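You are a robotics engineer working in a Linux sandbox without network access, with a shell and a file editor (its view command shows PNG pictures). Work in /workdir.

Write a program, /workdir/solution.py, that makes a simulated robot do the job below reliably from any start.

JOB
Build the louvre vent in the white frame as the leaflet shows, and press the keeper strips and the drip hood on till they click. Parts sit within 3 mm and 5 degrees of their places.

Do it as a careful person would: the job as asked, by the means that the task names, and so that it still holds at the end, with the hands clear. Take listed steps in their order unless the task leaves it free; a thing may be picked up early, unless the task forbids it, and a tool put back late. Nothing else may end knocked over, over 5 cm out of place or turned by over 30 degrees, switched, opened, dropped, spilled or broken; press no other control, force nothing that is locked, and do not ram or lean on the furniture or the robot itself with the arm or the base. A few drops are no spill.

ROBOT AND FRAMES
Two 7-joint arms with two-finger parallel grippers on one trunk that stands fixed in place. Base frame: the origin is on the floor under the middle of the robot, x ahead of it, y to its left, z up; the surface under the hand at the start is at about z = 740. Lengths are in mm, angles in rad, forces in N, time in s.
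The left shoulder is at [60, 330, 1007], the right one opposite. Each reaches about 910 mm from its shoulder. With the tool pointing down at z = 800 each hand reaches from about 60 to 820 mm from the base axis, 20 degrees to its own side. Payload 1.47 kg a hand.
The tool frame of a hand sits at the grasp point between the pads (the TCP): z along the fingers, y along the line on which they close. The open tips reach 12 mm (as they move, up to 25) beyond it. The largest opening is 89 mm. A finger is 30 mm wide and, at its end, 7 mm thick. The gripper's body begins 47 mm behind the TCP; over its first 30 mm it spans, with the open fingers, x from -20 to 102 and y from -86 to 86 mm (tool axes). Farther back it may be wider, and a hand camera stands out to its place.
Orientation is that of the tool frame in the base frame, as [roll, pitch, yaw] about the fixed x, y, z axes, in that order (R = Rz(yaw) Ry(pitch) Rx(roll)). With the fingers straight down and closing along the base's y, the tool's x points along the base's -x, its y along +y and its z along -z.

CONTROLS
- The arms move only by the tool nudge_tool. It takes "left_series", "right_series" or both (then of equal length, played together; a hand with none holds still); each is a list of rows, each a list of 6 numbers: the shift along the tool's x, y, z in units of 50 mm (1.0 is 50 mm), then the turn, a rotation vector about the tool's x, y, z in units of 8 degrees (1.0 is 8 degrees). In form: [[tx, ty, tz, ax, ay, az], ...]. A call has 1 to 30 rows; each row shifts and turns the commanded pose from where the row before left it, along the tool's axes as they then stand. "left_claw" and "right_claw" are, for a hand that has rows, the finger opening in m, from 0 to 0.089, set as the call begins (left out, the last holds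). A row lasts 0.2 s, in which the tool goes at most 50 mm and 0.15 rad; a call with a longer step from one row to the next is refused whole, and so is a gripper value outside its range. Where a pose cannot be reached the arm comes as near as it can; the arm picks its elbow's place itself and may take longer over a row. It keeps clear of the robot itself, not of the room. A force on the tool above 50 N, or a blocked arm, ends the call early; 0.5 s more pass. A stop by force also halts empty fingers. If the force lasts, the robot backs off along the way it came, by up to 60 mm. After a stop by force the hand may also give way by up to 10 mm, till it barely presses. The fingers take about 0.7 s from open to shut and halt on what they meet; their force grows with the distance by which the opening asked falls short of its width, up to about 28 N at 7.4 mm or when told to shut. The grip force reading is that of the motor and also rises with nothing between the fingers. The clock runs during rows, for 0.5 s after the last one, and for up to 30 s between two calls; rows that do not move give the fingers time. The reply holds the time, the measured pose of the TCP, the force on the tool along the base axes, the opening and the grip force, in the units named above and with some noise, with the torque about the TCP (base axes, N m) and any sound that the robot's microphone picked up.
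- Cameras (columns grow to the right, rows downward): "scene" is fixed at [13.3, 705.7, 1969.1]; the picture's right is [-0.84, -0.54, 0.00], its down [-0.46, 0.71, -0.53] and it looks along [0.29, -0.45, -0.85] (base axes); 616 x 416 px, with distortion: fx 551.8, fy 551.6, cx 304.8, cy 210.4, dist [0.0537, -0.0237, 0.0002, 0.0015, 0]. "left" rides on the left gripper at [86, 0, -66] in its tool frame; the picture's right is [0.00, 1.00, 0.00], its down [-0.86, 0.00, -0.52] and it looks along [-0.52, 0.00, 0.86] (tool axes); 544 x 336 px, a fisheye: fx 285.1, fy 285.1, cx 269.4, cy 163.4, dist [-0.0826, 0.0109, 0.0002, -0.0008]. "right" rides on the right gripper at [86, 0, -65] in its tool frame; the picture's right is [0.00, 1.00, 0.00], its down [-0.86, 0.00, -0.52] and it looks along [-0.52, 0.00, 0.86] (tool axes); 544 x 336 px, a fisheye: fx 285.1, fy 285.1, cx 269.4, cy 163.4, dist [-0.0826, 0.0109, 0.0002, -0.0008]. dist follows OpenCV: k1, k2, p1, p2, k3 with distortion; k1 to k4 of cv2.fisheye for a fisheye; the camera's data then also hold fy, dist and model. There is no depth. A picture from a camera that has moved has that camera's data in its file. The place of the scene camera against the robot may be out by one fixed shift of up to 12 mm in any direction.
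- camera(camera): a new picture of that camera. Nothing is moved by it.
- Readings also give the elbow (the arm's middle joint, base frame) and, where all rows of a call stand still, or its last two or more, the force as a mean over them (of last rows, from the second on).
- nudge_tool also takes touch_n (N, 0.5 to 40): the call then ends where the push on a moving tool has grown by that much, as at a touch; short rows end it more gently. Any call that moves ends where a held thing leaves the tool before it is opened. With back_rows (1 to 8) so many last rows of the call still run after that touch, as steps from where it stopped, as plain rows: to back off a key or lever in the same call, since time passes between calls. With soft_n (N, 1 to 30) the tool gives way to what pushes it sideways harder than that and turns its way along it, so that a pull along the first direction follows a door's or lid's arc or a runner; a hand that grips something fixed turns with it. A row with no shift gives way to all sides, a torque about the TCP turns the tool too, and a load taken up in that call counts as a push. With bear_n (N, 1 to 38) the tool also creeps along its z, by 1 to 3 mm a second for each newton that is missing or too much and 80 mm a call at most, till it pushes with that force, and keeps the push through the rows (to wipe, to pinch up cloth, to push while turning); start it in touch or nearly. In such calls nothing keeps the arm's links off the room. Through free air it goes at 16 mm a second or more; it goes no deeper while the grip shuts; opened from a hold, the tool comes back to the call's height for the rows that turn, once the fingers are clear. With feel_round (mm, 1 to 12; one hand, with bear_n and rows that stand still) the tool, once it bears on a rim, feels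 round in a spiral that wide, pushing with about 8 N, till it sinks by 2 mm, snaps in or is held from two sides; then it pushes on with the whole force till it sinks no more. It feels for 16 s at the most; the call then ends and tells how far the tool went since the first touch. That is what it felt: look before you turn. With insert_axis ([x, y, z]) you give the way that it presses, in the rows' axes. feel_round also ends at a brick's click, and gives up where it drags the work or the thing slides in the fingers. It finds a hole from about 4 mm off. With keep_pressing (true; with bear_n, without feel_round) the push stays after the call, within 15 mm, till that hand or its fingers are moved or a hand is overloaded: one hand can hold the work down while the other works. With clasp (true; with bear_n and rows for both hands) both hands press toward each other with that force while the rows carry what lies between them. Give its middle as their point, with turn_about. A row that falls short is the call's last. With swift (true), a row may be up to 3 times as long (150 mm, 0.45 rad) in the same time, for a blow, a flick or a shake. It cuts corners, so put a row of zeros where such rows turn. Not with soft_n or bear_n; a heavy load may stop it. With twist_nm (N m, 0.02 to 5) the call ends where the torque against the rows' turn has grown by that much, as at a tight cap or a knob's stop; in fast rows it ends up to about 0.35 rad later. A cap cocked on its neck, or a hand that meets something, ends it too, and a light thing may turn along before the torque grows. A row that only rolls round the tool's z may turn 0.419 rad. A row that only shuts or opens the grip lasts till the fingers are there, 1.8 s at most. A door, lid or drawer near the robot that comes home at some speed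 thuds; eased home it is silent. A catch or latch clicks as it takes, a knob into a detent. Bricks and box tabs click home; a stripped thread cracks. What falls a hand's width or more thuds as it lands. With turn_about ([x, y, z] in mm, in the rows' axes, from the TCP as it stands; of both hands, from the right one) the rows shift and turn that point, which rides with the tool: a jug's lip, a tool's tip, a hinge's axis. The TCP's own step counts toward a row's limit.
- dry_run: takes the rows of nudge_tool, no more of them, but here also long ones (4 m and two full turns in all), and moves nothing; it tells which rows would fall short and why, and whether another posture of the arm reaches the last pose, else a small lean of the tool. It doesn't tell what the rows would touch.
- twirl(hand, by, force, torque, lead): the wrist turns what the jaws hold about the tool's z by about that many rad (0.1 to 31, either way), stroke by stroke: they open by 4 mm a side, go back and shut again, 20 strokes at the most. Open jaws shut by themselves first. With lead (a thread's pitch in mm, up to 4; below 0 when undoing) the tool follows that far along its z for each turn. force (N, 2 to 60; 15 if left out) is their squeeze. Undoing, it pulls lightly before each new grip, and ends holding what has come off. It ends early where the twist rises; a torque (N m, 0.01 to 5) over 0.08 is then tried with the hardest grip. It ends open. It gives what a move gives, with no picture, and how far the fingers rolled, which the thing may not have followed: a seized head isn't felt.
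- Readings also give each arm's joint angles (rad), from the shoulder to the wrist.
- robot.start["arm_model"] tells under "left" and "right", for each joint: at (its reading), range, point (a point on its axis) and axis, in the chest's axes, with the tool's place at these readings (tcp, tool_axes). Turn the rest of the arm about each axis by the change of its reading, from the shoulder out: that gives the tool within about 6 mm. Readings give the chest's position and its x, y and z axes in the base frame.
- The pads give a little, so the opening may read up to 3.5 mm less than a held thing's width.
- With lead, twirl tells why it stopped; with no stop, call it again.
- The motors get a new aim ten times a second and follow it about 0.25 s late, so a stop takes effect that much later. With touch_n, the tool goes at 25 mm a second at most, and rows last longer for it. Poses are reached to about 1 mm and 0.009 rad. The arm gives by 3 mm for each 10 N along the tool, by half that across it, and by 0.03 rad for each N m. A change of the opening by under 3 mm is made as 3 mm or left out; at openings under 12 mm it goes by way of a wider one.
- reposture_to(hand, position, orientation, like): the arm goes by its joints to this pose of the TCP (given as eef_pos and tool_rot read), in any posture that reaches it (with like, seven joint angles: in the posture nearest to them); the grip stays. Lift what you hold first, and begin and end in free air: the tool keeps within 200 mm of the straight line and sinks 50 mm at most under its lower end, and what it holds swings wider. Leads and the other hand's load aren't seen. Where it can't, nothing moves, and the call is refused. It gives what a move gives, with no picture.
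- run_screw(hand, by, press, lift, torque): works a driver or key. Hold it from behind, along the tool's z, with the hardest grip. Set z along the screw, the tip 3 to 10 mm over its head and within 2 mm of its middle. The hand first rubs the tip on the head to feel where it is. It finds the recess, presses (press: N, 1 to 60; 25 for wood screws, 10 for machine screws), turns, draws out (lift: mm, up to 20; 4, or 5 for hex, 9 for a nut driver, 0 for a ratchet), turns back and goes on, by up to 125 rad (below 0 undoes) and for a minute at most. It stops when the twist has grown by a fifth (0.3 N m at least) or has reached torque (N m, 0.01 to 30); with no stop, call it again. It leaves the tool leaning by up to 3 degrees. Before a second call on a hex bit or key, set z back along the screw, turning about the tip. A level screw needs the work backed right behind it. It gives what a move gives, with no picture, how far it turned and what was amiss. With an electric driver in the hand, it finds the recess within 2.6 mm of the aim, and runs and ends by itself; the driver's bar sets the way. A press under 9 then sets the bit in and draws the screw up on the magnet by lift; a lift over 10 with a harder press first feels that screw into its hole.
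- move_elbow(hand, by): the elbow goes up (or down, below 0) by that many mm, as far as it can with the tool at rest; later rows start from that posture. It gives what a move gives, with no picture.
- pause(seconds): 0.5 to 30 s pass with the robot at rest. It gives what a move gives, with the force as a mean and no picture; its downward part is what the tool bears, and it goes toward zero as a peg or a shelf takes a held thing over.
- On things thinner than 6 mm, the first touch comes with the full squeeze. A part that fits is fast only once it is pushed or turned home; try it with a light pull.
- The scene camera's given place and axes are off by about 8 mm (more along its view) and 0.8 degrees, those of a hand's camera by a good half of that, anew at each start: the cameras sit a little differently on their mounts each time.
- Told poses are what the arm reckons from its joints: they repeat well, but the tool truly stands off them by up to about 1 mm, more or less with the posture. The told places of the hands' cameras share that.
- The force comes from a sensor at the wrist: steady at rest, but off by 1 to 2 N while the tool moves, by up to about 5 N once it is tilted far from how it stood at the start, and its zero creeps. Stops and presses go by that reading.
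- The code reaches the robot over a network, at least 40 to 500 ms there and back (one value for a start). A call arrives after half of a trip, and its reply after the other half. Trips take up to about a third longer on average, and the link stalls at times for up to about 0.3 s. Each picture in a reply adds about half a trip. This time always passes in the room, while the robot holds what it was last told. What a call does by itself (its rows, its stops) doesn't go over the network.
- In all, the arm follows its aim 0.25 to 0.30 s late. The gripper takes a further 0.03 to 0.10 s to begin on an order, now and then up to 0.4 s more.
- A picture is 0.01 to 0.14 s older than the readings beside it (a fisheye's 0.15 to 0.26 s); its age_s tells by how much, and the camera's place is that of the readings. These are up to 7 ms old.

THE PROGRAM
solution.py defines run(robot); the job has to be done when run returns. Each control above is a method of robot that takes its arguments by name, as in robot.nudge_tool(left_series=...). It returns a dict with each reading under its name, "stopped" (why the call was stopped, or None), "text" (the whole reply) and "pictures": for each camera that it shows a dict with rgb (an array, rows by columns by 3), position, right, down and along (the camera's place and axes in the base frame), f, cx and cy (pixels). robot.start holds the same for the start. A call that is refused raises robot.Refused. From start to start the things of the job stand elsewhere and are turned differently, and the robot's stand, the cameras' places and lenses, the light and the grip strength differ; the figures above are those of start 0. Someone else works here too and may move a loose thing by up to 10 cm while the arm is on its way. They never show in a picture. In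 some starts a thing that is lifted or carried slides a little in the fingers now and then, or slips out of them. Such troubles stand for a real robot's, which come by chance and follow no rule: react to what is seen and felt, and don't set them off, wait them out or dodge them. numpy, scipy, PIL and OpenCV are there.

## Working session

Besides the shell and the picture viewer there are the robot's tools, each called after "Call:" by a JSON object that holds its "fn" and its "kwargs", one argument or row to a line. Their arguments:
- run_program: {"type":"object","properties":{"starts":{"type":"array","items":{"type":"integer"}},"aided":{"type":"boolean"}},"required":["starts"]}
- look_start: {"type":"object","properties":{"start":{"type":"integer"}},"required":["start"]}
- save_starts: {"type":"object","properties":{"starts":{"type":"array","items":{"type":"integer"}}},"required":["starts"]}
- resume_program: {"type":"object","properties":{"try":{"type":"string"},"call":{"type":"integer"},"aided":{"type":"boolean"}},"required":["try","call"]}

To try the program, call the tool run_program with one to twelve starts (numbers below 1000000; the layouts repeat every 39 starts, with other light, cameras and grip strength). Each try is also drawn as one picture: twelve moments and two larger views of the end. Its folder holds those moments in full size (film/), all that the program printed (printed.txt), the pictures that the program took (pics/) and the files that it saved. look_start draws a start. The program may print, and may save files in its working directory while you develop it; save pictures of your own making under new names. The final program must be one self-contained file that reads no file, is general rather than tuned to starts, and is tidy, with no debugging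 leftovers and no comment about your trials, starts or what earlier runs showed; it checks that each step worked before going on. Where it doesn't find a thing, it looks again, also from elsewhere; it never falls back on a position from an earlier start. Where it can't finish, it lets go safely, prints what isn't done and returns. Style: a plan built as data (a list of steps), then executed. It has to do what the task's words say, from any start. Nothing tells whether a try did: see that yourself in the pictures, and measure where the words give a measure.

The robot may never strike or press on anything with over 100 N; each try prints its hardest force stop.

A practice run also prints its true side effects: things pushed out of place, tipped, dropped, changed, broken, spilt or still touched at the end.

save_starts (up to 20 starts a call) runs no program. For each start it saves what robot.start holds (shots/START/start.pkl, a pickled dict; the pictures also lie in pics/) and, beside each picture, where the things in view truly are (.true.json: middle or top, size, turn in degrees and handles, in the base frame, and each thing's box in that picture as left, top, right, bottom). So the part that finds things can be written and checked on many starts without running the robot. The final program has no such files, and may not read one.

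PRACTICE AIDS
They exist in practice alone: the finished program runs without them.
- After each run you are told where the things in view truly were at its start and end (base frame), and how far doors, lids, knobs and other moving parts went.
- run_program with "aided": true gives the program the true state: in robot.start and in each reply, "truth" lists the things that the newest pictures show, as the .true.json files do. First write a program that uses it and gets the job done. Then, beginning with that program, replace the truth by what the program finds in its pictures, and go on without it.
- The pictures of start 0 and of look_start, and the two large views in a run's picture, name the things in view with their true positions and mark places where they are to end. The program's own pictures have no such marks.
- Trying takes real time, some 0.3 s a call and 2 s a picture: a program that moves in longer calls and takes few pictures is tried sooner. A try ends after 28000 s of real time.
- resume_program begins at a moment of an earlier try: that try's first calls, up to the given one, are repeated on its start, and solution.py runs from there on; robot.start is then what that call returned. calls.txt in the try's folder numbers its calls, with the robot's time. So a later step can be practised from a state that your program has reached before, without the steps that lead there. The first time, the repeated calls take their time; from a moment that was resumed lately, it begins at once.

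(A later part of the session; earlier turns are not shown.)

View /workdir/tmp/a.png

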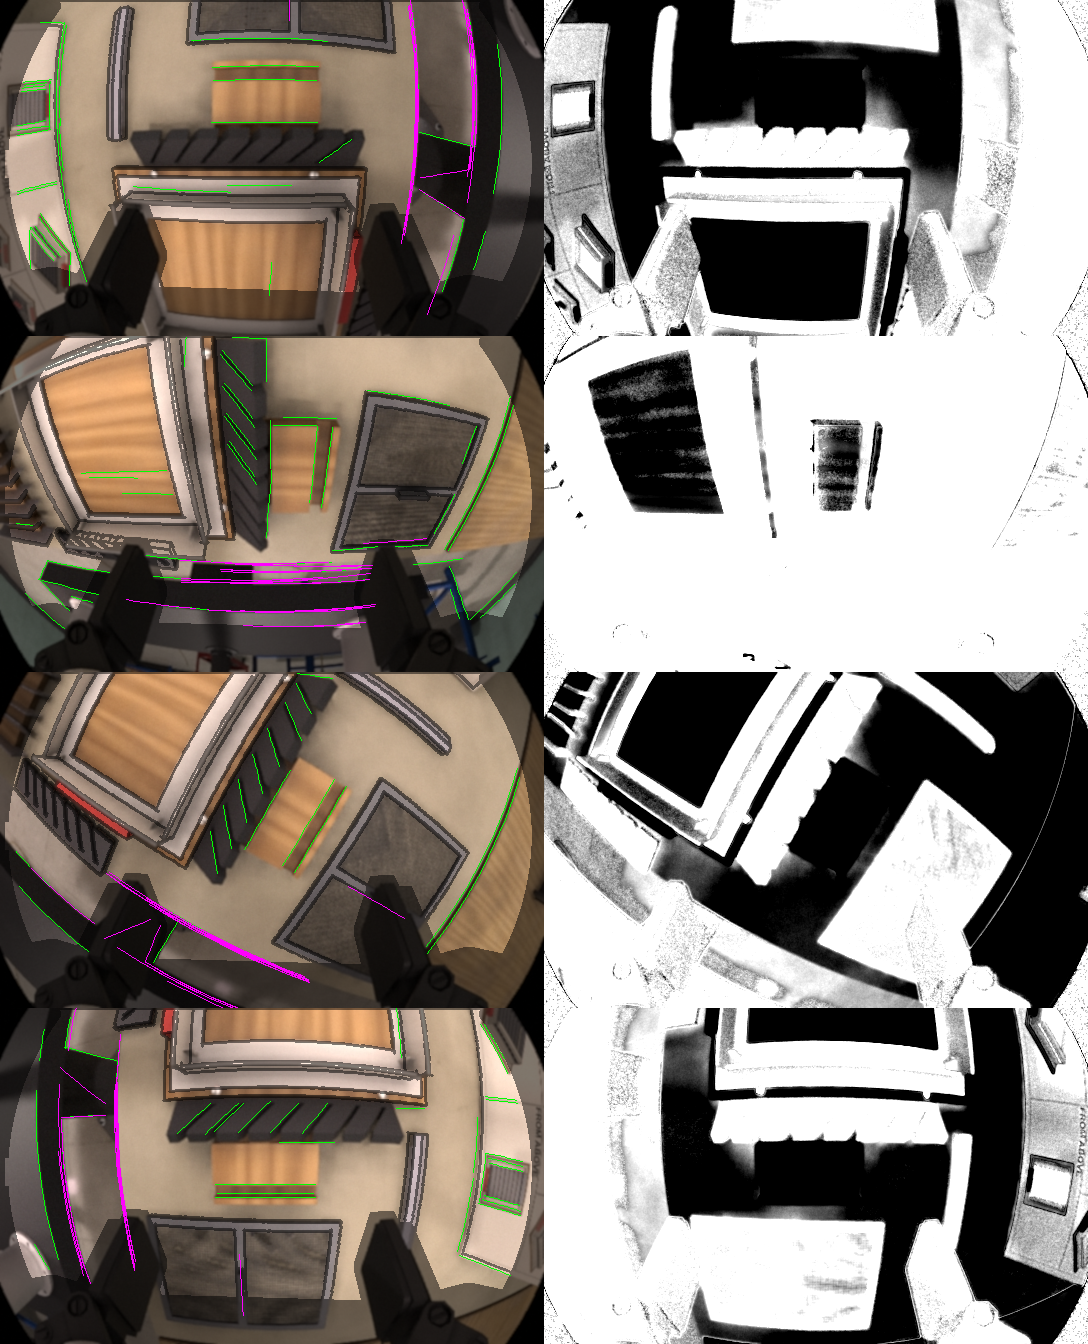

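```bash
cd /workdir; wc -l src/*.py dev/*.py; cat mk.sh; cat src/a_geometry.py src/b_vision.py
```

```text
   218 src/a_geometry.py
   219 src/b_vision.py
   157 src/c_find.py
   152 src/c_find2.py
   221 src/d_robot.py
   110 src/e_plan.py
   180 src/f_bench.py
   386 src/g_job.py
     1 dev/all0.py
    59 dev/arm0.py
    13 dev/crop.py
    93 dev/dbg.py
    28 dev/drops.py
    17 dev/e1.py
    27 dev/e10.py
    36 dev/e11.py
    28 dev/e12.py
    35 dev/e13.py
    29 dev/e2.py
    23 dev/e3.py
    14 dev/e4.py
    19 dev/e5.py
    21 dev/e6.py
    28 dev/e7.py
    20 dev/e8.py
    38 dev/e9.py
     8 dev/err.py
   169 dev/fit0.py
    11 dev/hood.py
    25 dev/hood2.py
    73 dev/kin0.py
    60 dev/lib0.py
    15 dev/mont.py
     3 dev/only.py
    17 dev/push1.py
    19 dev/pv.py
    12 dev/show.py
    42 dev/slidex.py
    19 dev/valid.py
    16 dev/vis0.py
  2661 total
#!/bin/bash
cd /workdir; cat src/*.py > solution.py; for f in "$@"; do cat dev/$f.py >> solution.py; done; python3 -m py_compile solution.py && wc -l solution.py
"""Builds the louvre vent: screen, two combs, seven slats, two keeper strips, drip hood.

Lengths are in mm, forces in N and angles in degrees, except for the joints (rad).
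A pose is a 4 x 4 matrix. A thing's own axes have x along its length and z up from its foot.
"""
import contextlib
import copy
import functools
import itertools
import math
import re
from dataclasses import dataclass, replace

import cv2
import numpy as np
from numpy.linalg import inv, norm
from scipy.spatial.distance import cdist
from scipy.spatial.transform import Rotation

TABLE_HEIGHT = 740.0


# ---------------------------------------------------------------- poses

def shift(x=0.0, y=0.0, z=0.0):
    pose = np.eye(4)
    pose[:3, 3] = x, y, z
    return pose


def turn(axis, degrees):
    i, j = {'x': (1, 2), 'y': (2, 0), 'z': (0, 1)}[axis]
    pose = np.eye(4)
    pose[i, i] = pose[j, j] = math.cos(math.radians(degrees))
    pose[j, i] = math.sin(math.radians(degrees))
    pose[i, j] = -pose[j, i]
    return pose


def turn_about(axis, degrees, point):
    return shift(*point) @ turn(axis, degrees) @ inv(shift(*point))


def motion(six):
    """The pose made of a shift and a rotation vector."""
    pose = shift(*six[:3])
    pose[:3, :3] = Rotation.from_rotvec(np.radians(six[3:])).as_matrix()
    return pose


def difference(start, end):
    """The shift and the rotation vector that lead from start to end, in the axes of start."""
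    step = inv(start) @ end
    return np.r_[step[:3, 3], np.degrees(Rotation.from_matrix(step[:3, :3]).as_rotvec())]


def between(start, end, stride, degrees):
    """Poses from start to end, both included, so many mm and degrees apart at the most."""
    way = difference(start, end)
    count = max(1, math.ceil(norm(way[:3]) / stride), math.ceil(norm(way[3:]) / degrees))
    return [start @ motion(way * k / count) for k in range(count + 1)]


def moved(pose, points):
    return points @ pose[:3, :3].T + pose[:3, 3]


def heading(pose):
    return math.degrees(math.atan2(pose[1, 0], pose[0, 0]))


def unit(vectors):
    return vectors / (norm(vectors, axis=-1, keepdims=True) + 1e-12)


DOWN = turn('y', 180)


# ---------------------------------------------------------------- shapes

def prism(outline, axis, low, high):
    """Corners of a convex outline, given in the two other axes, drawn out along an axis."""
    return np.array([np.insert(np.array(outline, float), axis, end, axis=1) for end in (low, high)])


def box(x0, x1, y0, y1, z0, z1):
    return prism([(x0, y0), (x1, y0), (x1, y1), (x0, y1)], 2, z0, z1)


def cut(outline, normal, point):
    """What is left of a convex outline behind the line through the point."""
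    kept = []
    for a, b in zip(outline, np.roll(outline, -1, 0)):
        over_a, over_b = (a - point) @ normal, (b - point) @ normal
        if over_a <= 0:
            kept.append(a)
        if over_a * over_b < 0:
            kept.append(a + (b - a) * over_a / (over_a - over_b))
    return np.array(kept)


class Shape:
    """A union of convex prisms, with points along its edges."""

    def __init__(self, prisms, spacing=5.0, edges_above=-math.inf):
        self.prisms = prisms
        faces = max(len(corners[0]) for corners in prisms) + 2
        planes, points, tangents = [], [], []
        for near, far in prisms:
            axis = unit(far[0] - near[0])
            normals = unit(np.vstack([np.cross(np.roll(near, -1, 0) - near, axis), axis, axis]))
            anchors = np.vstack([near, near[0], far[0]])
            normals *= np.sign(((anchors - (near + far).mean(0) / 2) * normals).sum(1))[:, None]
            planes.append(np.resize(np.c_[normals, (normals * anchors).sum(1)], (faces, 4)))
            starts = np.vstack([near, far, near])
            ends = np.vstack([np.roll(near, -1, 0), np.roll(far, -1, 0), far])
            for start, end in zip(starts, ends):
                length = norm(end - start)
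                count = max(1, int(length / spacing)) if length > 2.5 else 0
                for k in range(count):
                    points.append(start + (end - start) * (k + 0.5) / count)
                    tangents.append((end - start) / length)
        self.normals, self.offsets = np.array(planes)[..., :3], np.array(planes)[..., 3]
        points, tangents = np.array(points), np.array(tangents)
        across = unit(np.cross(tangents, [0.3, 0.5, 0.81]))
        angles = np.linspace(0.01, 6.12, 36)[:, None, None]
        circle = points + 0.1 * (across * np.cos(angles) + np.cross(tangents, across) * np.sin(angles))
        filled = (self.distance(circle) <= 0).mean(0)
        real = (filled < 0.97) & (abs(filled - 0.5) > 0.04) & (points[:, 2] > edges_above)
        first = np.unique(points[real].round(1), axis=0, return_index=True)[1]
        self.points, self.tangents = points[real][first], tangents[real][first]
        self.spacing = spacing
        self.low, self.high = points.min(0), points.max(0)

    def _heights(self, points):
        flat = points @ self.normals.reshape(-1, 3).T
        return flat.reshape(points.shape[:-1] + self.offsets.shape) - self.offsets

    def distance(self, points):
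        """A lower bound of each point's distance from the shape; below zero inside it."""
        return self._heights(points).max(-1).min(-1)

    def hides(self, points, eye):
        """Which of the points the shape hides from the eye."""
        start, end = self._heights(points) + 0.03, self._heights(eye) + 0.03
        crossing = start / np.where(start == end, 1e-9, start - end)
        enters = np.where(start > end, crossing, 0).max(-1)
        leaves = np.where(start <= end, crossing * np.where(start == end, -1, 1), 1).min(-1)
        return (np.maximum(enters, 0) < np.minimum(leaves, 1)).any(-1)


SLOT_LEAN, SLOT_PITCH, FIRST_SLOT, SLOT_COUNT = 35.0, 27.0, -91.7, 7
FLOOR, COMB_HEIGHT, COMB_SEAT, END_WALL, SIDE_WALL = 13.0, 46.9, 88.5, 59.0, 39.0
SLAT_RACK_HEIGHT = 17.5


def frame_shape():
    parts = [box(-135, 135, -122.8, 122.8, 0, 9.5), box(-130.8, -110, -59.7, 59.7, FLOOR, 34.7)]
    for s in (1, -1):
        parts += [box(s * 95.2, s * 127, -114.9, 114.9, 9.5, FLOOR),
                  box(-95.2, 95.2, s * 69.1, s * 114.9, 9.5, FLOOR),
                  box(s * 107.1, s * 110.1, -98, 98, FLOOR, END_WALL),
                  box(-107.1, 107.1, s * 95.1, s * 98, FLOOR, SIDE_WALL)]
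    return Shape(parts, 7)


def screen_shape():
    parts = [box(-5, 5, -68, 68, 0, 5), box(-1.5, 1.5, -20, 20, 5, 17), box(-96, 96, -68, 68, 0, 3)]
    for s in (1, -1):
        parts += [box(s * 96, s * 106, -78, 78, 0, 5), box(-96, 96, s * 68, s * 78, 0, 5)]
    return Shape(parts)


def comb_shape():
    lean = math.radians(SLOT_LEAN - 1)
    across, up = np.array([math.cos(lean), math.sin(lean)]), np.array([-math.sin(lean), math.cos(lean)])
    parts = [box(-106.5, 106.5, -6, 6, 0, 10.5)]
    for k in range(SLOT_COUNT + 1):
        tooth = np.array([(-106.5, 10.5), (106.5, 10.5), (106.5, COMB_HEIGHT), (-106.5, COMB_HEIGHT)])
        for slot, side, depth, flare in ((k - 1, -1, 5, 0.5), (k, 1, 6, 0.35)):
            if 0 <= slot < SLOT_COUNT:
                lip = np.array([FIRST_SLOT + slot * SLOT_PITCH, COMB_HEIGHT]) - side * 1.95 * across
                tooth = cut(tooth, side * across, lip)
                tooth = cut(tooth, side * across * math.cos(flare) + up * math.sin(flare), lip - depth * up)
        parts.append(prism(tooth, 1, -6, 6))
    return Shape(parts)


def keeper_shape():
    return Shape([box(-106, 106, -9.5, 9.5, 3.3, 12.4), *[box(-106, 106, s * 6.7, s * 9.5, 0, 3.3) for s in (1, -1)]], 4)


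def hood_shape():
    return Shape([box(-74, 74, -12.5, -2.5, 11, 14.7), box(-74, 74, -12.5, -9.5, 0, 11),
                  box(-74, 74, -5.6, -2.5, 0, 11),
                  prism([(-2.5, 14.7), (12.3, 2.6), (10.9, 1), (-3.9, 13.2)], 0, -74, 74)], 4)


def tip_reach(gap):
    """How far the finger tips stand out beyond the TCP at this opening."""
    return math.sqrt(55 ** 2 - (gap / 2 - 9.035) ** 2) - 30.04


def open_fingers_shape():
    return Shape([box(-14.4, 15, s * 44.4, s * outer, back, front)
                  for s in (1, -1) for outer, back, front in ((52.5, -6, 10.3), (53.45, -27, -6))], 2)


def hand_prisms(gap):
    """The hand in its tool frame: fingers and links first, then body, plug and camera."""
    tip, half, wide = tip_reach(gap), gap / 2, 50 + 0.4 * gap
    parts = []
    for s in (1, -1):
        link = [(s * half, tip - 43), (s * (half + 21), tip - 43), (s * wide, -42), (s * wide, -52), (s * half, -52)]
        parts += [box(-15, 15, s * half, s * (half + 6.5), tip - 7, tip),
                  box(-15, 15, s * half, s * (half + 12), tip - 43, tip - 7), prism(link, 0, -20, 20)]
    return parts + [box(-22, 35, -55, 55, -150, -47), box(-52, -22, -35, 35, -125, -80),
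                    box(35, 102, -25, 25, -110, -50)]


# ---------------------------------------------------------------- pictures

CAMERA_TILT = 31.06
CAMERA_MOUNT = shift(86.5, 0, -66.4) @ turn('y', -CAMERA_TILT) @ turn('z', 90)


class Shot:
    """A picture of a hand's camera. Its pose follows the hand's mount as that is refined."""

    def __init__(self, hand, picture):
        self.hand, self.tool, self.leverage = hand, hand.pose, hand.leverage
        self.rgb = picture['rgb'].astype(np.float32)
        self.focal = np.array([picture['f'], picture['fy']])
        self.centre = np.array([picture['cx'], picture['cy']])
        self.lens = np.r_[picture['dist'][3::-1], 1]
        rows, columns = np.indices(self.rgb.shape[:2])
        covered = (np.hypot(columns - self.centre[0], rows - self.centre[1]) > 266).astype(np.uint8)
        for corners in hand_prisms(hand.gap)[:7]:
            outline = self.pixels(moved(inv(hand.mount), corners.reshape(-1, 3)))
            cv2.fillConvexPoly(covered, cv2.convexHull(outline.astype(np.int32)), 1)
        covered[[0, -1]] = covered[:, [0, -1]] = 1
        margin = 7 if hand.calibrated else 35
        covered[4:-4, 4:-4] = cv2.dilate(covered[4:-4, 4:-4], np.ones((margin, margin), np.uint8))
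        self.clear = 1 - cv2.dilate(covered, np.ones((3, 3), np.uint8))

    @property
    def camera(self):
        return self.tool @ self.hand.mount

    def pixels(self, points):
        """Where points that are given in the camera's axes appear."""
        radius = np.hypot(points[..., 0], points[..., 1]) + 1e-9
        angle = np.minimum(np.arctan2(radius, points[..., 2]), 1.5)
        scale = angle * np.polyval(self.lens, angle * angle) / radius
        return self.centre + self.focal * points[..., :2] * scale[..., None]

    def project(self, points):
        return self.pixels(moved(inv(self.camera), points))

    def shows(self, pixels):
        column = np.clip(pixels[..., 0].round().astype(int), 0, self.clear.shape[1] - 1)
        row = np.clip(pixels[..., 1].round().astype(int), 0, self.clear.shape[0] - 1)
        return self.clear[row, column] > 0


def sample(image, pixels, smooth=cv2.INTER_LINEAR):
    pixels = pixels.astype(np.float32)
    return cv2.remap(image, pixels[..., 0], pixels[..., 1], smooth)


@functools.lru_cache(64)
def table_colour(shot, height):
    """The commonest colour over the middle of the table."""
    grid = np.stack(np.meshgrid(np.arange(380, 900, 14.0), np.arange(-300, 700, 14.0), [height]), -1)[:, :, 0]
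    pixels = shot.project(grid)
    colours = sample(shot.rgb, pixels)[shot.shows(pixels)] + 4
    if len(colours) < 20:
        return np.median(shot.rgb.reshape(-1, 3), 0)
    colours = colours[::1 + len(colours) // 600]
    tone = np.c_[np.log(colours).mean(1) / 0.1, np.log(colours[:, 0] / colours[:, 2]) / 0.04]
    alike = norm(tone[:, None] - tone, axis=2) < 1
    return np.median(colours[alike[alike.sum(1).argmax()]], 0)


# ---------------------------------------------------------------- fitting a shape to edges

def visible_edges(shot, shape, view, blockers):
    """Indices, pixels and image normals of the edge points in sight; view is the shape's pose in the camera."""
    pixels = shot.pixels(moved(view, shape.points))
    along = shot.pixels(moved(view, shape.points + shape.tangents)) - pixels
    index = np.flatnonzero(shot.shows(pixels) & (norm(along, axis=1) > 0.15))
    index = index[~shape.hides(shape.points[index], inv(view)[:3, 3])]
    for thing in blockers:
        to_thing = inv(thing.pose) @ shot.camera
        index = index[~thing.kind.hull.hides(moved(to_thing @ view, shape.points[index]), to_thing[:3, 3])]
    return index, pixels[index], unit(along[index, ::-1] * [-1, 1])


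def nearest_edges(shot, pixels, normals, width):
    """For each pixel: how far along its normal the likeliest edge lies, and that edge's contrast."""
    steps = np.arange(-int(2.5 * width) - 3, int(2.5 * width) + 3.1, 0.5)
    line = pixels[:, None] + normals[:, None] * steps[:, None]
    sideways = normals[:, None, ::-1] * [-1, 1]
    profile = sum(sample(shot.rgb, line + k * sideways, cv2.INTER_CUBIC) for k in (-1.5, -0.5, 0.5, 1.5)) / 4
    light = np.maximum(profile, 0) ** 2.2
    slope = norm(light[:, 4:] - light[:, :-4] + light[:, 3:-1] - light[:, 1:-3], axis=2)
    slope /= 11.4 * np.maximum(profile.mean((1, 2)), 20)[:, None] ** 1.2
    before, here, after, steps = slope[:, :-2], slope[:, 1:-1], slope[:, 2:], steps[3:-3]
    merit = (here >= before) * (here > after) * np.sqrt(here) * np.exp(-0.5 * (steps / width) ** 2)
    best = np.arange(len(pixels)), merit.argmax(1)
    bend = np.minimum(before[best] - 2 * here[best] + after[best], -1e-6)
    offsets = steps[best[1]] + 0.5 * np.clip(0.5 * (before[best] - after[best]) / bend, -1, 1)
    return offsets, here[best] * (merit[best] > 0) * (abs(offsets) < 2.5 * width)


def unambiguous(pixels, normals, offsets, reach):
    """Rules out matches that could as well belong to a neighbouring edge of the shape."""
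    across = normals @ pixels.T - (normals * pixels).sum(1)[:, None]
    tangents = normals[:, ::-1] * [-1, 1]
    beside = abs(tangents @ pixels.T - (tangents * pixels).sum(1)[:, None]) < reach[:, None]
    rivals = beside & (abs(normals @ normals.T) > 0.9) & (abs(across) > 0.25)
    return ~(rivals & ((abs(across - offsets[:, None]) < abs(offsets)[:, None]) | (abs(across) < 1.5))).any(1)


@dataclass
class Fit:
    values: np.ndarray
    doubt: np.ndarray
    support: float
    count: int


def fit_edges(shots, shape, view, spread, widths, blockers=()):
    """Finds the values for which view(values, shot), the shape's pose in the camera, fits the pictures' edges.

    spread tells how far from zero each value is expected, widths how far (px) each round searches.
    """
    spread = np.array(spread, float)
    values, probes = np.zeros(len(spread)), np.eye(len(spread)) * 0.01
    for width in widths:
        slopes, misses, weights, found, count = [np.zeros((0, len(spread)))], [[]], [[]], 0, 0
        for shot in shots:
            pose = view(values, shot)
            index, pixels, normals = visible_edges(shot, shape, pose, blockers)
            if len(index) == 0:
                continue
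            points = shape.points[index]
            offsets, contrast = nearest_edges(shot, pixels, normals, width)
            found += ((abs(offsets) < 1) * np.minimum(contrast / 6, 1)).sum()
            count += len(index)
            reach = 0.6 * shape.spacing * shot.focal[0] / norm(moved(pose, points), axis=1)
            used = (contrast > 2) & unambiguous(pixels, normals, offsets, reach)
            shifts = np.array([shot.pixels(moved(view(values + probe, shot), points)) - pixels for probe in probes])
            slopes.append((shifts * normals).sum(2).T[used] / 0.01)
            misses.append(offsets[used])
            weights.append(np.minimum(contrast[used] / 10, 1) ** 2)
        slopes, misses, weights = np.vstack(slopes), np.concatenate(misses), np.concatenate(weights)
        step = np.zeros(len(spread))
        for scale in np.array([3, 2, 1.5, 1, 1, 1]) * max(0.3, width / 3):
            weighted = slopes.T * weights / (1 + ((misses - slopes @ step) / scale) ** 2)
            stiffness = weighted @ slopes + np.diag(0.25 / spread ** 2)
            step = np.linalg.solve(stiffness, weighted @ misses - 0.25 * values / spread ** 2)
        values = values + step
    return Fit(values, 0.5 * np.sqrt(np.diag(inv(stiffness))), found / max(count, 1), count)


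def slide(values):
    return shift(*values[:3]) @ turn('z', values[3])


def fit_on_plane(shots, shape, pose, blockers, widths=(3, 1.5, 1, 0.7), spread=(20, 20, 0.01, 8)):
    """Refines the place and heading of a shape; gives the pose, at the height it had, and the fit."""
    fit = fit_edges(shots, shape, lambda values, shot: inv(shot.camera) @ pose @ slide(values),
                    spread, widths, blockers)
    return pose @ slide(fit.values * [1, 1, 0, 1]), fit


def slid_along(shots, shape, pose, blockers, reach=60):
    """The pose, shifted along the shape's length to where its edges show best."""
    offsets = np.arange(-reach, reach + 0.5)
    score = -0.002 * abs(offsets)
    for shot in shots:
        view = inv(shot.camera) @ pose
        index, _, normals = visible_edges(shot, shape, view, blockers)
        if len(index):
            pixels = shot.pixels(moved(view, shape.points[index] + np.outer(offsets, [1, 0, 0])[:, None]))
            before, after = sample(shot.rgb, pixels - normals), sample(shot.rgb, pixels + normals)
            contrast = np.minimum(norm(after - before, axis=2) / (norm(after + before, axis=2) + 60), 0.1)
            crosswise = abs(shape.tangents[index, 0]) < 0.9
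            score += np.where(shot.shows(pixels), contrast, contrast[reach]) @ np.where(crosswise, 30, 5)
    return pose @ shift(offsets[score.argmax()])


def mount_by_fingers(shots):
    """The pose of a camera in its tool frame, from the outline of the open fingers in the mean of its pictures."""
    mean, shape = copy.copy(shots[0]), open_fingers_shape()
    mean.rgb, mean.clear = np.mean([shot.rgb for shot in shots], 0), np.pad(np.ones_like(mean.clear)[1:-1, 1:-1], 1)
    starts = [CAMERA_MOUNT @ shift(*offset) for offset in (np.indices((5, 5, 7)).reshape(3, -1).T - [2, 2, 3]) * [4, 4, 6]]
    fits = [fit_edges([mean], shape, lambda values, _: inv(motion(values) @ start),
                      (5, 5, 5, 0.4, 0.4, 0.4), (8, 5, 3, 2, 1, 0.7)) for start in starts]
    best = np.argmax([fit.support for fit in fits])
    return motion(fits[best].values) @ starts[best]


def calibrate(hands, shots, shape, pose, least_support):
    """Refines the frame's pose together with the cameras' mounts and the joints' zeros; gives None if it fits badly.

    The fingers tell where each camera stands from its TCP, and the frame how it is turned about that.
    The edges of thin walls are easily taken for each other, so it first tries many places, with the joints as told.
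    """
    def own(values, hand):
        """A hand's share of the values: the turn of its camera and the offsets of its joints."""
        share = values[4:].reshape(len(hands), -1)[hands.index(hand)]
        return motion(np.r_[0, 0, 0, share[:3]]), np.pad(share[3:], (0, 10 - len(share)))

    def refined(start, pictures, joints, widths):
        def view(values, shot):
            twist, offsets = own(values, shot.hand)
            return inv(shot.tool @ motion(offsets @ shot.leverage) @ twist @ shot.hand.mount) @ start @ slide(values)

        fit = fit_edges(pictures, shape, view, [10, 10, 0.5, 2] + ([1] * 3 + [0.05] * joints) * len(hands), widths)
        return start @ slide(fit.values), fit

    for hand in hands:
        hand.mount = mount_by_fingers([shot for shot in shots if shot.hand is hand])
    for asides in (itertools.product((0, 8, -8, 16, -16), (0, 8, -8)), ((0, 0), (0, 4), (0, -4), (4, 0), (-4, 0))):
        trials = [refined(pose @ shift(*aside), shots[1::2], 0, (7, 5, 3, 2, 1)) for aside in asides]
        pose = max(trials, key=lambda trial: trial[1].support)[0]
    pose, fit = refined(pose, shots, 7, (6, 4, 3, 2, 1.5, 1, 0.7, 0.7))
    if fit.support < least_support:
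        return None
    for hand in hands:
        twist, hand.offsets = own(fit.values, hand)
        hand.mount, hand.calibrated = twist @ hand.mount, True
    for shot in shots:
        shot.tool = shot.tool @ motion(shot.hand.offsets @ shot.leverage)
    return pose
```

```bash
cd /workdir; cat src/c_find.py src/c_find2.py
```

```text
# ---------------------------------------------------------------- the things of the job

def ramp(value, none, full):
    return np.clip((value - none) / (full - none), 0, 1)


def blueness(rgb):
    return (rgb[..., 2] - rgb[..., 0]) / (rgb.mean(-1) + 0.1)


COLOURS = {  # from 0 to 1, of colours that are given as multiples of the table's
    'red': lambda rgb: ramp(rgb[..., 0] / (rgb[..., 1] + 0.05), 1.3, 1.8),
    'white': lambda rgb: ramp(rgb.mean(-1), 1.0, 1.25),
    'paper': lambda rgb: ramp(blueness(rgb), 0.0, 0.06) * ramp(rgb.mean(-1), 0.7, 0.9),
    'black': lambda rgb: ramp(rgb[..., 0], 0.8, 0.5) * ramp(blueness(rgb), -0.2, 0),
    'bluish': lambda rgb: ramp(rgb[..., 2] - rgb[..., 0], -0.05, 0.1) * ramp(rgb[..., 0], 1.0, 0.8),
    'blue': lambda rgb: ramp(blueness(rgb), 0.02, 0.2) * ramp(rgb[..., 2], 0.35, 0.65),
}


@dataclass(eq=False)
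class Kind:
    name: str
    shape: Shape          # what its edges look like
    hull: Shape           # what it hides and is in the way of
    colour: str
    level: float          # the height of the face by which it is found
    patches: list         # rectangles (x0, x1, y0, y1) that have the colour, seen from above
    feet: tuple = (0,)    # heights at which it may stand, on the table or in a rack
    symmetric: bool = True

    @property
    def bare(self):
        """What its edges look like out of its rack."""
        return self.hull if self is SLAT else self.shape


def bar(length, width, height, edges_above=-math.inf):
    return Shape([box(-length / 2, length / 2, -width / 2, width / 2, 0, height)], 4, edges_above)


FRAME = Kind('frame', frame_shape(), frame_shape(), 'red', 34.7, [(-127, -114, -55, 55)], symmetric=False)
LEAFLET = Kind('leaflet', Shape([prism([(0, 0), (0.2, 0), (142.2, 265), (142, 265)], 0, -210, 210)], 10),
               Shape([prism([(-8, 0), (290, 0), (150, 272), (132, 272)], 0, -220, 220)], 12),
               'paper', 0, [(-205, 205, 3, 12)], symmetric=False)
SCREEN = Kind('screen', screen_shape(), Shape([box(-106, 106, -78, 78, 0, 5), box(-1.5, 1.5, -20, 20, 5, 17)]),
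              'blue', 5, [(-103, 103, 71, 75), (-103, 103, -75, -71), (-2, 2, -70, 70)])
COMB = Kind('comb', comb_shape(), bar(213, 12, COMB_HEIGHT), 'black', COMB_HEIGHT, [(-104, 104, -4, 4)], (0, 4), False)
SLAT = Kind('slat', bar(188, 3, 38, 17), bar(188, 3, 38), 'bluish', 38, [(-92, 92, 0, 0)], (5,))
KEEPER = Kind('keeper strip', keeper_shape(), bar(212, 19, 12.4), 'white', 12.4, [(-104, 104, -7, 7)])
HOOD = Kind('drip hood', hood_shape(), hood_shape(), 'blue', 14.7, [(-71, 71, -10, 7)], symmetric=False)


@dataclass(eq=False)
class Thing:
    kind: Kind
    pose: np.ndarray
    merit: float = 0.0
    astray: bool = False  # it has fallen, and may lie any way

    def distance(self, points):
        return self.kind.hull.distance(moved(inv(self.pose), points))

    def outline(self):
        return moved(self.pose, self.kind.hull.points)

    def middle(self):
        return moved(self.pose, (self.kind.hull.low + self.kind.hull.high) / 2)


def overhead_view(shots, grid, table):
    """At each point of a level grid: the mean colour, in multiples of the table's, and the mean edge.

    An edge is a complex number: its strength, up to 1, at twice the angle of its normal.
    """
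    colours, edges, weights = 0, 0, 1e-6
    for shot in shots:
        pixels, sight = shot.project(grid), shot.camera[:3, 3] - grid
        weight = shot.shows(pixels) * (300 * sight[..., 2] / (sight ** 2).sum(-1)) ** 3
        colour = sample(shot.rgb, pixels) / table_colour(shot, table)
        tone = np.log(colour + 0.15)
        slope = (cv2.Sobel(tone, -1, 1, 0) + 1j * cv2.Sobel(tone, -1, 0, 1)) ** 2
        colours = colours + weight[..., None] * colour
        edges = edges + weight * slope.sum(-1) / (abs(slope).sum(-1) + 0.15)
        weights = weights + weight
    return colours / weights[..., None], edges / weights


def likely_poses(kind, shots, area, table, others, grain=2.0):
    """Yields scores and poses, best first, at which the kind's top face shows its colour and its edges."""
    x0, x1, y0, y1 = area
    grid = np.stack(np.meshgrid(np.arange(x0, x1, grain), np.arange(y0, y1, grain), [table]), -1)[:, :, 0]
    colours, edges = overhead_view(shots, grid + [0, 0, kind.level + np.mean(kind.feet)], table)
    colours = COLOURS[kind.colour](colours)
    for thing in others:
        local, hull = moved(inv(thing.pose), grid)[..., :2], thing.kind.hull
        colours[((local > hull.low[:2]) & (local < hull.high[:2])).all(-1)] = 0
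    level = (abs(kind.shape.points[:, 2] - kind.level) < 0.5) & (abs(kind.shape.tangents[:, 2]) < 0.01)
    rim, tangents = kind.shape.points[level], kind.shape.tangents[level]
    face = np.array([(x, y, 0) for x0, x1, y0, y1 in kind.patches
                     for x in np.linspace(x0, x1, 9) for y in np.linspace(y0, y1, 5)])
    margin = int(2 * norm(rim, axis=1).max() / grain) + 4
    colours, edges = np.pad(colours, margin), np.pad(edges, margin)
    best, angles = np.zeros(colours.shape), np.zeros(colours.shape)
    coloured = np.flatnonzero(colours > 0.25)
    for angle in np.arange(0, 180 if kind.symmetric else 360, 2.0):
        turned = turn('z', angle)
        to_face, to_rim = [(moved(turned, points) / grain).round().astype(int) @ [1, colours.shape[1], 0]
                           for points in (face, rim)]
        cells = coloured - to_face[len(face) // 2]
        cells = cells[colours.take(cells[:, None] + to_face[::6]).mean(1) > 0.35]
        normals = -(moved(turned, tangents) @ [1, 1j, 0]) ** 2
        score = (edges.take(cells[:, None] + to_rim) @ normals.conj()).real / len(rim)
        score *= colours.take(cells[:, None] + to_face).mean(1)
        better = score > best.flat[cells]
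        best.flat[cells[better]], angles.flat[cells[better]] = score[better], angle
    best, angles = best[margin:-margin, margin:-margin], angles[margin:-margin, margin:-margin]
    while best.max() > 0.1:
        peak = np.unravel_index(best.argmax(), best.shape)
        pose = shift(*grid[peak]) @ turn('z', angles[peak])
        yield best[peak], pose
        best[(abs(moved(inv(pose), grid)[..., :2]) < kind.shape.high[:2] * [1, 0.5] + 8).all(-1)] = 0


def table_edge(shots, frame):
    """The frame's pose, drawn back to the long edge before it at which the table's colour ends."""
    steps = np.arange(-400, -130, 1.5)
    grid = moved(frame, np.stack(np.meshgrid(steps, np.arange(-400, 400, 1.5), [0]), -1)[:, :, 0])
    colours, edges = overhead_view(shots, grid, frame[2, 3])
    bare = ramp(norm(colours - 1, axis=2), 0.5, 0.2)
    strength = (edges.real[:, :-6] * bare[:, 6:]).mean(0)
    return frame @ shift(steps[np.convolve(strength, (1, 2, 3, 2, 1), 'same').argmax()])


def best_shots(shots, point, count=6):
    """The pictures that show the point largest."""
    showing = [shot for shot in shots if shot.shows(shot.project(point + np.eye(3) * 40)).any()]
    return sorted(showing, key=lambda shot: norm(shot.camera[:3, 3] - point))[:count]


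def search(kind, count, shots, area, table, others):
    """Up to so many things of a kind within the area, the surest first, that stand clear of the others."""
    found, flips, asides = [], (0, 180) if kind in (COMB, HOOD) else (0,), (0, 2.5, -2.5) if kind is SLAT else (0,)
    for score, seed in itertools.islice(likely_poses(kind, shots, area, table, others), 2 * count + 3 if shots else 0):
        near = best_shots(shots, seed[:3, 3])
        trials = [fit_on_plane(near, kind.shape, seed @ shift(0, aside, foot) @ turn('z', flip), others)
                  for foot in kind.feet for flip in flips for aside in asides]
        pose, fit = max(trials, key=lambda trial: trial[1].support)
        pose, fit = fit_on_plane(near, kind.shape, slid_along(near, kind.shape, pose, others), others, (1.5, 1, 0.7))
        found.append(Thing(kind, pose, math.sqrt(score) * fit.support * min(1, fit.count / 60)))
    kept = []
    for thing in sorted(found, key=lambda thing: -thing.merit):
        if all((other.distance(thing.outline()) < -0.5).mean() < 0.03 for other in [*others, *kept]):
            kept.append(thing)
    return kept


# ---------------------------------------------------------------- parts that have fallen and may lie any way

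SECTIONS = {  # where the long edges of a part are, as (y, z) in its axes
    SCREEN: [(-78, 5), (78, 5), (-68, 5), (68, 5)],
    COMB: [(-6, 0), (6, 0), (-6, COMB_HEIGHT), (6, COMB_HEIGHT)],
    SLAT: [(1.5, 0), (1.5, 38)],
    KEEPER: [(-9.5, 0), (9.5, 0), (-9.5, 12.4), (9.5, 12.4)],
    HOOD: [(-12.5, 0), (-12.5, 14.7), (-2.5, 14.7), (12.3, 2.6)],
}
TOPPLED = {  # how it comes to rest if not upright: its roll, and its height over the table
    SCREEN: [],
    COMB: [(90, 0), (-90, 0)],
    SLAT: [(90, 0), (90, SLAT_RACK_HEIGHT)],
    KEEPER: [(90, 0), (180, 0)],
    HOOD: [(90, 0), (180, 0), (-140, 0)],
}
FREELY, RESTING = (10, 10, 10, 15, 5, 5), (10, 10, 0.01, 0.01, 0.01, 5)


def fit_in_space(shots, part, blockers, widths, spread):
    """Refines a part's pose by shifts and turns along and across its length and upward; gives the fit."""
    pivot, start = shift(*part.middle()) @ turn('z', heading(part.pose)), part.pose

    def posed(values):
        return pivot @ motion(values) @ inv(pivot) @ start

    fit = fit_edges(shots, part.kind.bare, lambda values, shot: inv(shot.camera) @ posed(values),
                    spread, widths, blockers)
    part.pose = posed(fit.values)
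    return fit


def straight_edges(shot, focal=285):
    """The rays, in the base axes, to both ends of each long straight edge in a picture."""
    rays = np.stack(np.meshgrid(np.arange(-400, 400), np.arange(-240, 240), [focal]), -1)[:, :, 0]
    grey = sample(shot.rgb.mean(-1), shot.pixels(rays)).astype(np.uint8)
    ends = np.insert(cv2.createLineSegmentDetector().detect(grey)[0].reshape(-1, 2, 2), 2, 0, axis=2) + rays[0, 0]
    in_sight = shot.shows(shot.pixels(np.linspace(ends[:, 0], ends[:, 1], 12))).mean(0) > 0.3
    return ends[in_sight & (norm(ends[:, 0] - ends[:, 1], axis=1) > 40)] @ shot.camera[:3, :3].T


class Hunt:
    """Finds a part by long edges that belong to no known thing and that several pictures agree on."""

    def __init__(self, kind, shots, table, others, racks):
        self.kind, self.table, self.others, self.blockers = kind, table, others, [*others, *racks]
        self.shots = [self.masked(shot) for shot in shots]

    def masked(self, shot):
        """A copy of the picture with the known edges covered, and with a map of where it has a part's tint."""
        colours, shot = shot.rgb / table_colour(shot, self.table), copy.copy(shot)
        shot.tint = np.maximum(ramp(blueness(colours), 0.02, 0.1), COLOURS[self.kind.colour](colours))
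        shot.clear = shot.clear.copy()
        for thing in self.others:
            shape = thing.kind.shape
            index = visible_edges(shot, shape, inv(shot.camera) @ thing.pose, ())[0]
            dashes = shape.points[index, None] + shape.tangents[index, None] * [[-0.6], [0.6]] * shape.spacing
            dashes = shot.project(moved(thing.pose, dashes)).round().astype(np.int32)
            cv2.polylines(shot.clear, list(dashes), False, 0, 2)
        return shot

    def mean_over(self, points, measure):
        """For each row of points: the mean of measure(shot, pixels) over the pictures that show them."""
        total, seen = 0, points.shape[1] / 2
        for shot in self.shots:
            pixels = shot.project(points)
            shown = shot.shows(pixels)
            total, seen = total + (measure(shot, pixels) * shown).sum(1), seen + shown.sum(1)
        return total / seen

    def edge_evidence(self, lines):
        """From 0 to 1: how clearly a part's edge shows along each of the lines, which are given by their ends."""
        def contrast(shot, pixels):
            normals = unit(np.gradient(pixels, axis=1))[..., ::-1] * [-1, 1]
            before, after = sample(shot.rgb, pixels - normals), sample(shot.rgb, pixels + normals)
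            tint = np.maximum(sample(shot.tint, pixels - 2 * normals), sample(shot.tint, pixels + 2 * normals))
            return tint * np.minimum(10 * norm(after - before, axis=2) / (norm(after + before, axis=2) + 60), 1)

        return self.mean_over(np.linspace(lines[:, 0], lines[:, 1], 10, axis=1), contrast)

    def bulk_evidence(self, poses):
        """From 0 to 1: how far the bulk of the part, at each of the poses, shows its tint."""
        section = np.array(SECTIONS[self.kind])
        core = np.array([(x, *corner) for x in np.linspace(-0.8, 0.8, 5) * self.kind.hull.high[0]
                         for corner in 0.65 * section + 0.35 * section.mean(0)])
        points = np.array([moved(pose, core) for pose in poses])
        return self.mean_over(points, lambda shot, pixels: sample(shot.tint, pixels))

    def lines(self, area):
        """Yields the ends of edges that lie over the area, the clearest first."""
        lines, rays = [np.zeros((0, 2, 3))], {shot: straight_edges(shot) for shot in self.shots}
        for a, b in itertools.permutations(self.shots, 2):
            planes, eye = unit(np.cross(rays[b][:, 0], rays[b][:, 1])), a.camera[:3, 3]
            ends = eye + rays[a][:, :, None] * (planes @ (b.camera[:3, 3] - eye) / (rays[a] @ planes.T))[..., None]
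            lines.append(ends.swapaxes(1, 2).reshape(-1, 2, 3))
        lines, limits = np.vstack(lines), np.r_[area, self.table - 3, self.table + 100]
        lines = lines[((lines > limits[::2]) & (lines < limits[1::2])).all((1, 2))]
        rise, length = abs(lines[:, 1, 2] - lines[:, 0, 2]), norm(lines[:, 1] - lines[:, 0], axis=1)
        lines = lines[(rise < 0.55 * length) & (length > 50) & (length < 2 * self.kind.hull.high[0] + 8)][:30000]
        if len(lines):
            lines = lines[np.argsort(-self.edge_evidence(lines) * norm(lines[:, 1] - lines[:, 0], axis=1) ** 0.3)]
        while len(lines):
            yield lines[0]
            lines = lines[norm(np.cross(lines - lines[0, 0], unit(lines[0, 1] - lines[0, 0])), axis=2).max(1) > 4]

    def poses_along(self, line):
        """Yields scores and poses at which one long edge of the part lies on the line and the others show best."""
        (x, y, z), half = unit(line[1] - line[0]), norm(line[1] - line[0]) / 2
        axes = shift(*line.mean(0)) @ turn('z', math.degrees(math.atan2(y, x))) @ turn('y', -math.degrees(math.asin(z)))
        rolls = np.linspace(-30, 30, 121) if self.kind is SCREEN else np.arange(0, 360, 3.0)
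        edges = np.array([[(-half, *corner), (half, *corner)] for corner in SECTIONS[self.kind]])
        for corner, flip in itertools.product(SECTIONS[self.kind], (0,) if self.kind.symmetric else (0, 180)):
            poses = [axes @ turn('x', roll) @ turn('z', flip) @ inv(shift(0, *corner)) for roll in rolls]
            lines = np.array([moved(pose, edges) for pose in poses])
            scores = self.edge_evidence(lines.reshape(-1, 2, 3)).reshape(len(rolls), -1).mean(1)
            scores *= self.bulk_evidence(poses) * (lines[..., 2].min((1, 2)) > self.table - 4)
            yield scores.max(), poses[scores.argmax()]

    def resting_poses(self, part):
        """Yields the poses in which the part could rest about where it is."""
        lies = [(0, foot) for foot in self.kind.feet] + TOPPLED[self.kind]
        for (roll, foot), flip in itertools.product(lies, (0, 180)):
            turned = Thing(self.kind, turn('z', heading(part.pose) + flip) @ turn('x', roll))
            lift = self.table + foot - turned.outline()[:, 2].min()
            yield shift(*(part.middle() - turned.middle())[:2], lift) @ turned.pose

    def refined(self, pose, spread):
        """The part fitted from this pose on; its merit is about the number of edge points that speak for it."""
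        part = Thing(self.kind, pose, astray=True)
        fit_in_space(self.shots, part, self.blockers, (3, 1.5), spread)
        part.pose = slid_along(self.shots, self.kind.bare, part.pose, self.blockers, 80)
        fit = fit_in_space(self.shots, part, self.blockers, (2, 1, 0.7), spread)
        part.merit = fit.count * (fit.support - 0.4) * self.bulk_evidence([part.pose])[0]
        part.fit = fit
        sunk = [(other.distance(part.outline()) < -1.5).mean() for other in self.others]
        if fit.support < 0.55 or part.outline()[:, 2].min() < self.table - 4 or max(sunk) > 0.03:
            part.merit = 0
        if spread is RESTING:
            part.merit, part.astray = 1.2 * part.merit, pose[2, 2] < 0.99
        return part

    def best(self, area, guesses):
        """The likeliest part within the area, or None; guesses are further poses that are worth a try."""
        seeds = [seed for line in itertools.islice(self.lines(area), 20) for seed in self.poses_along(line)]
        poses = [pose for _, pose in sorted(seeds, key=lambda seed: -seed[0])[:24]]
        found = sorted([self.refined(pose, FREELY) for pose in poses + guesses], key=lambda part: -part.merit)
        poses = [pose for part in found[:2] for pose in self.resting_poses(part)]
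        found += [self.refined(pose, RESTING) for pose in poses + guesses]
        self.found = found
        return max([part for part in found if part.merit > 80], key=lambda part: part.merit, default=None)
```

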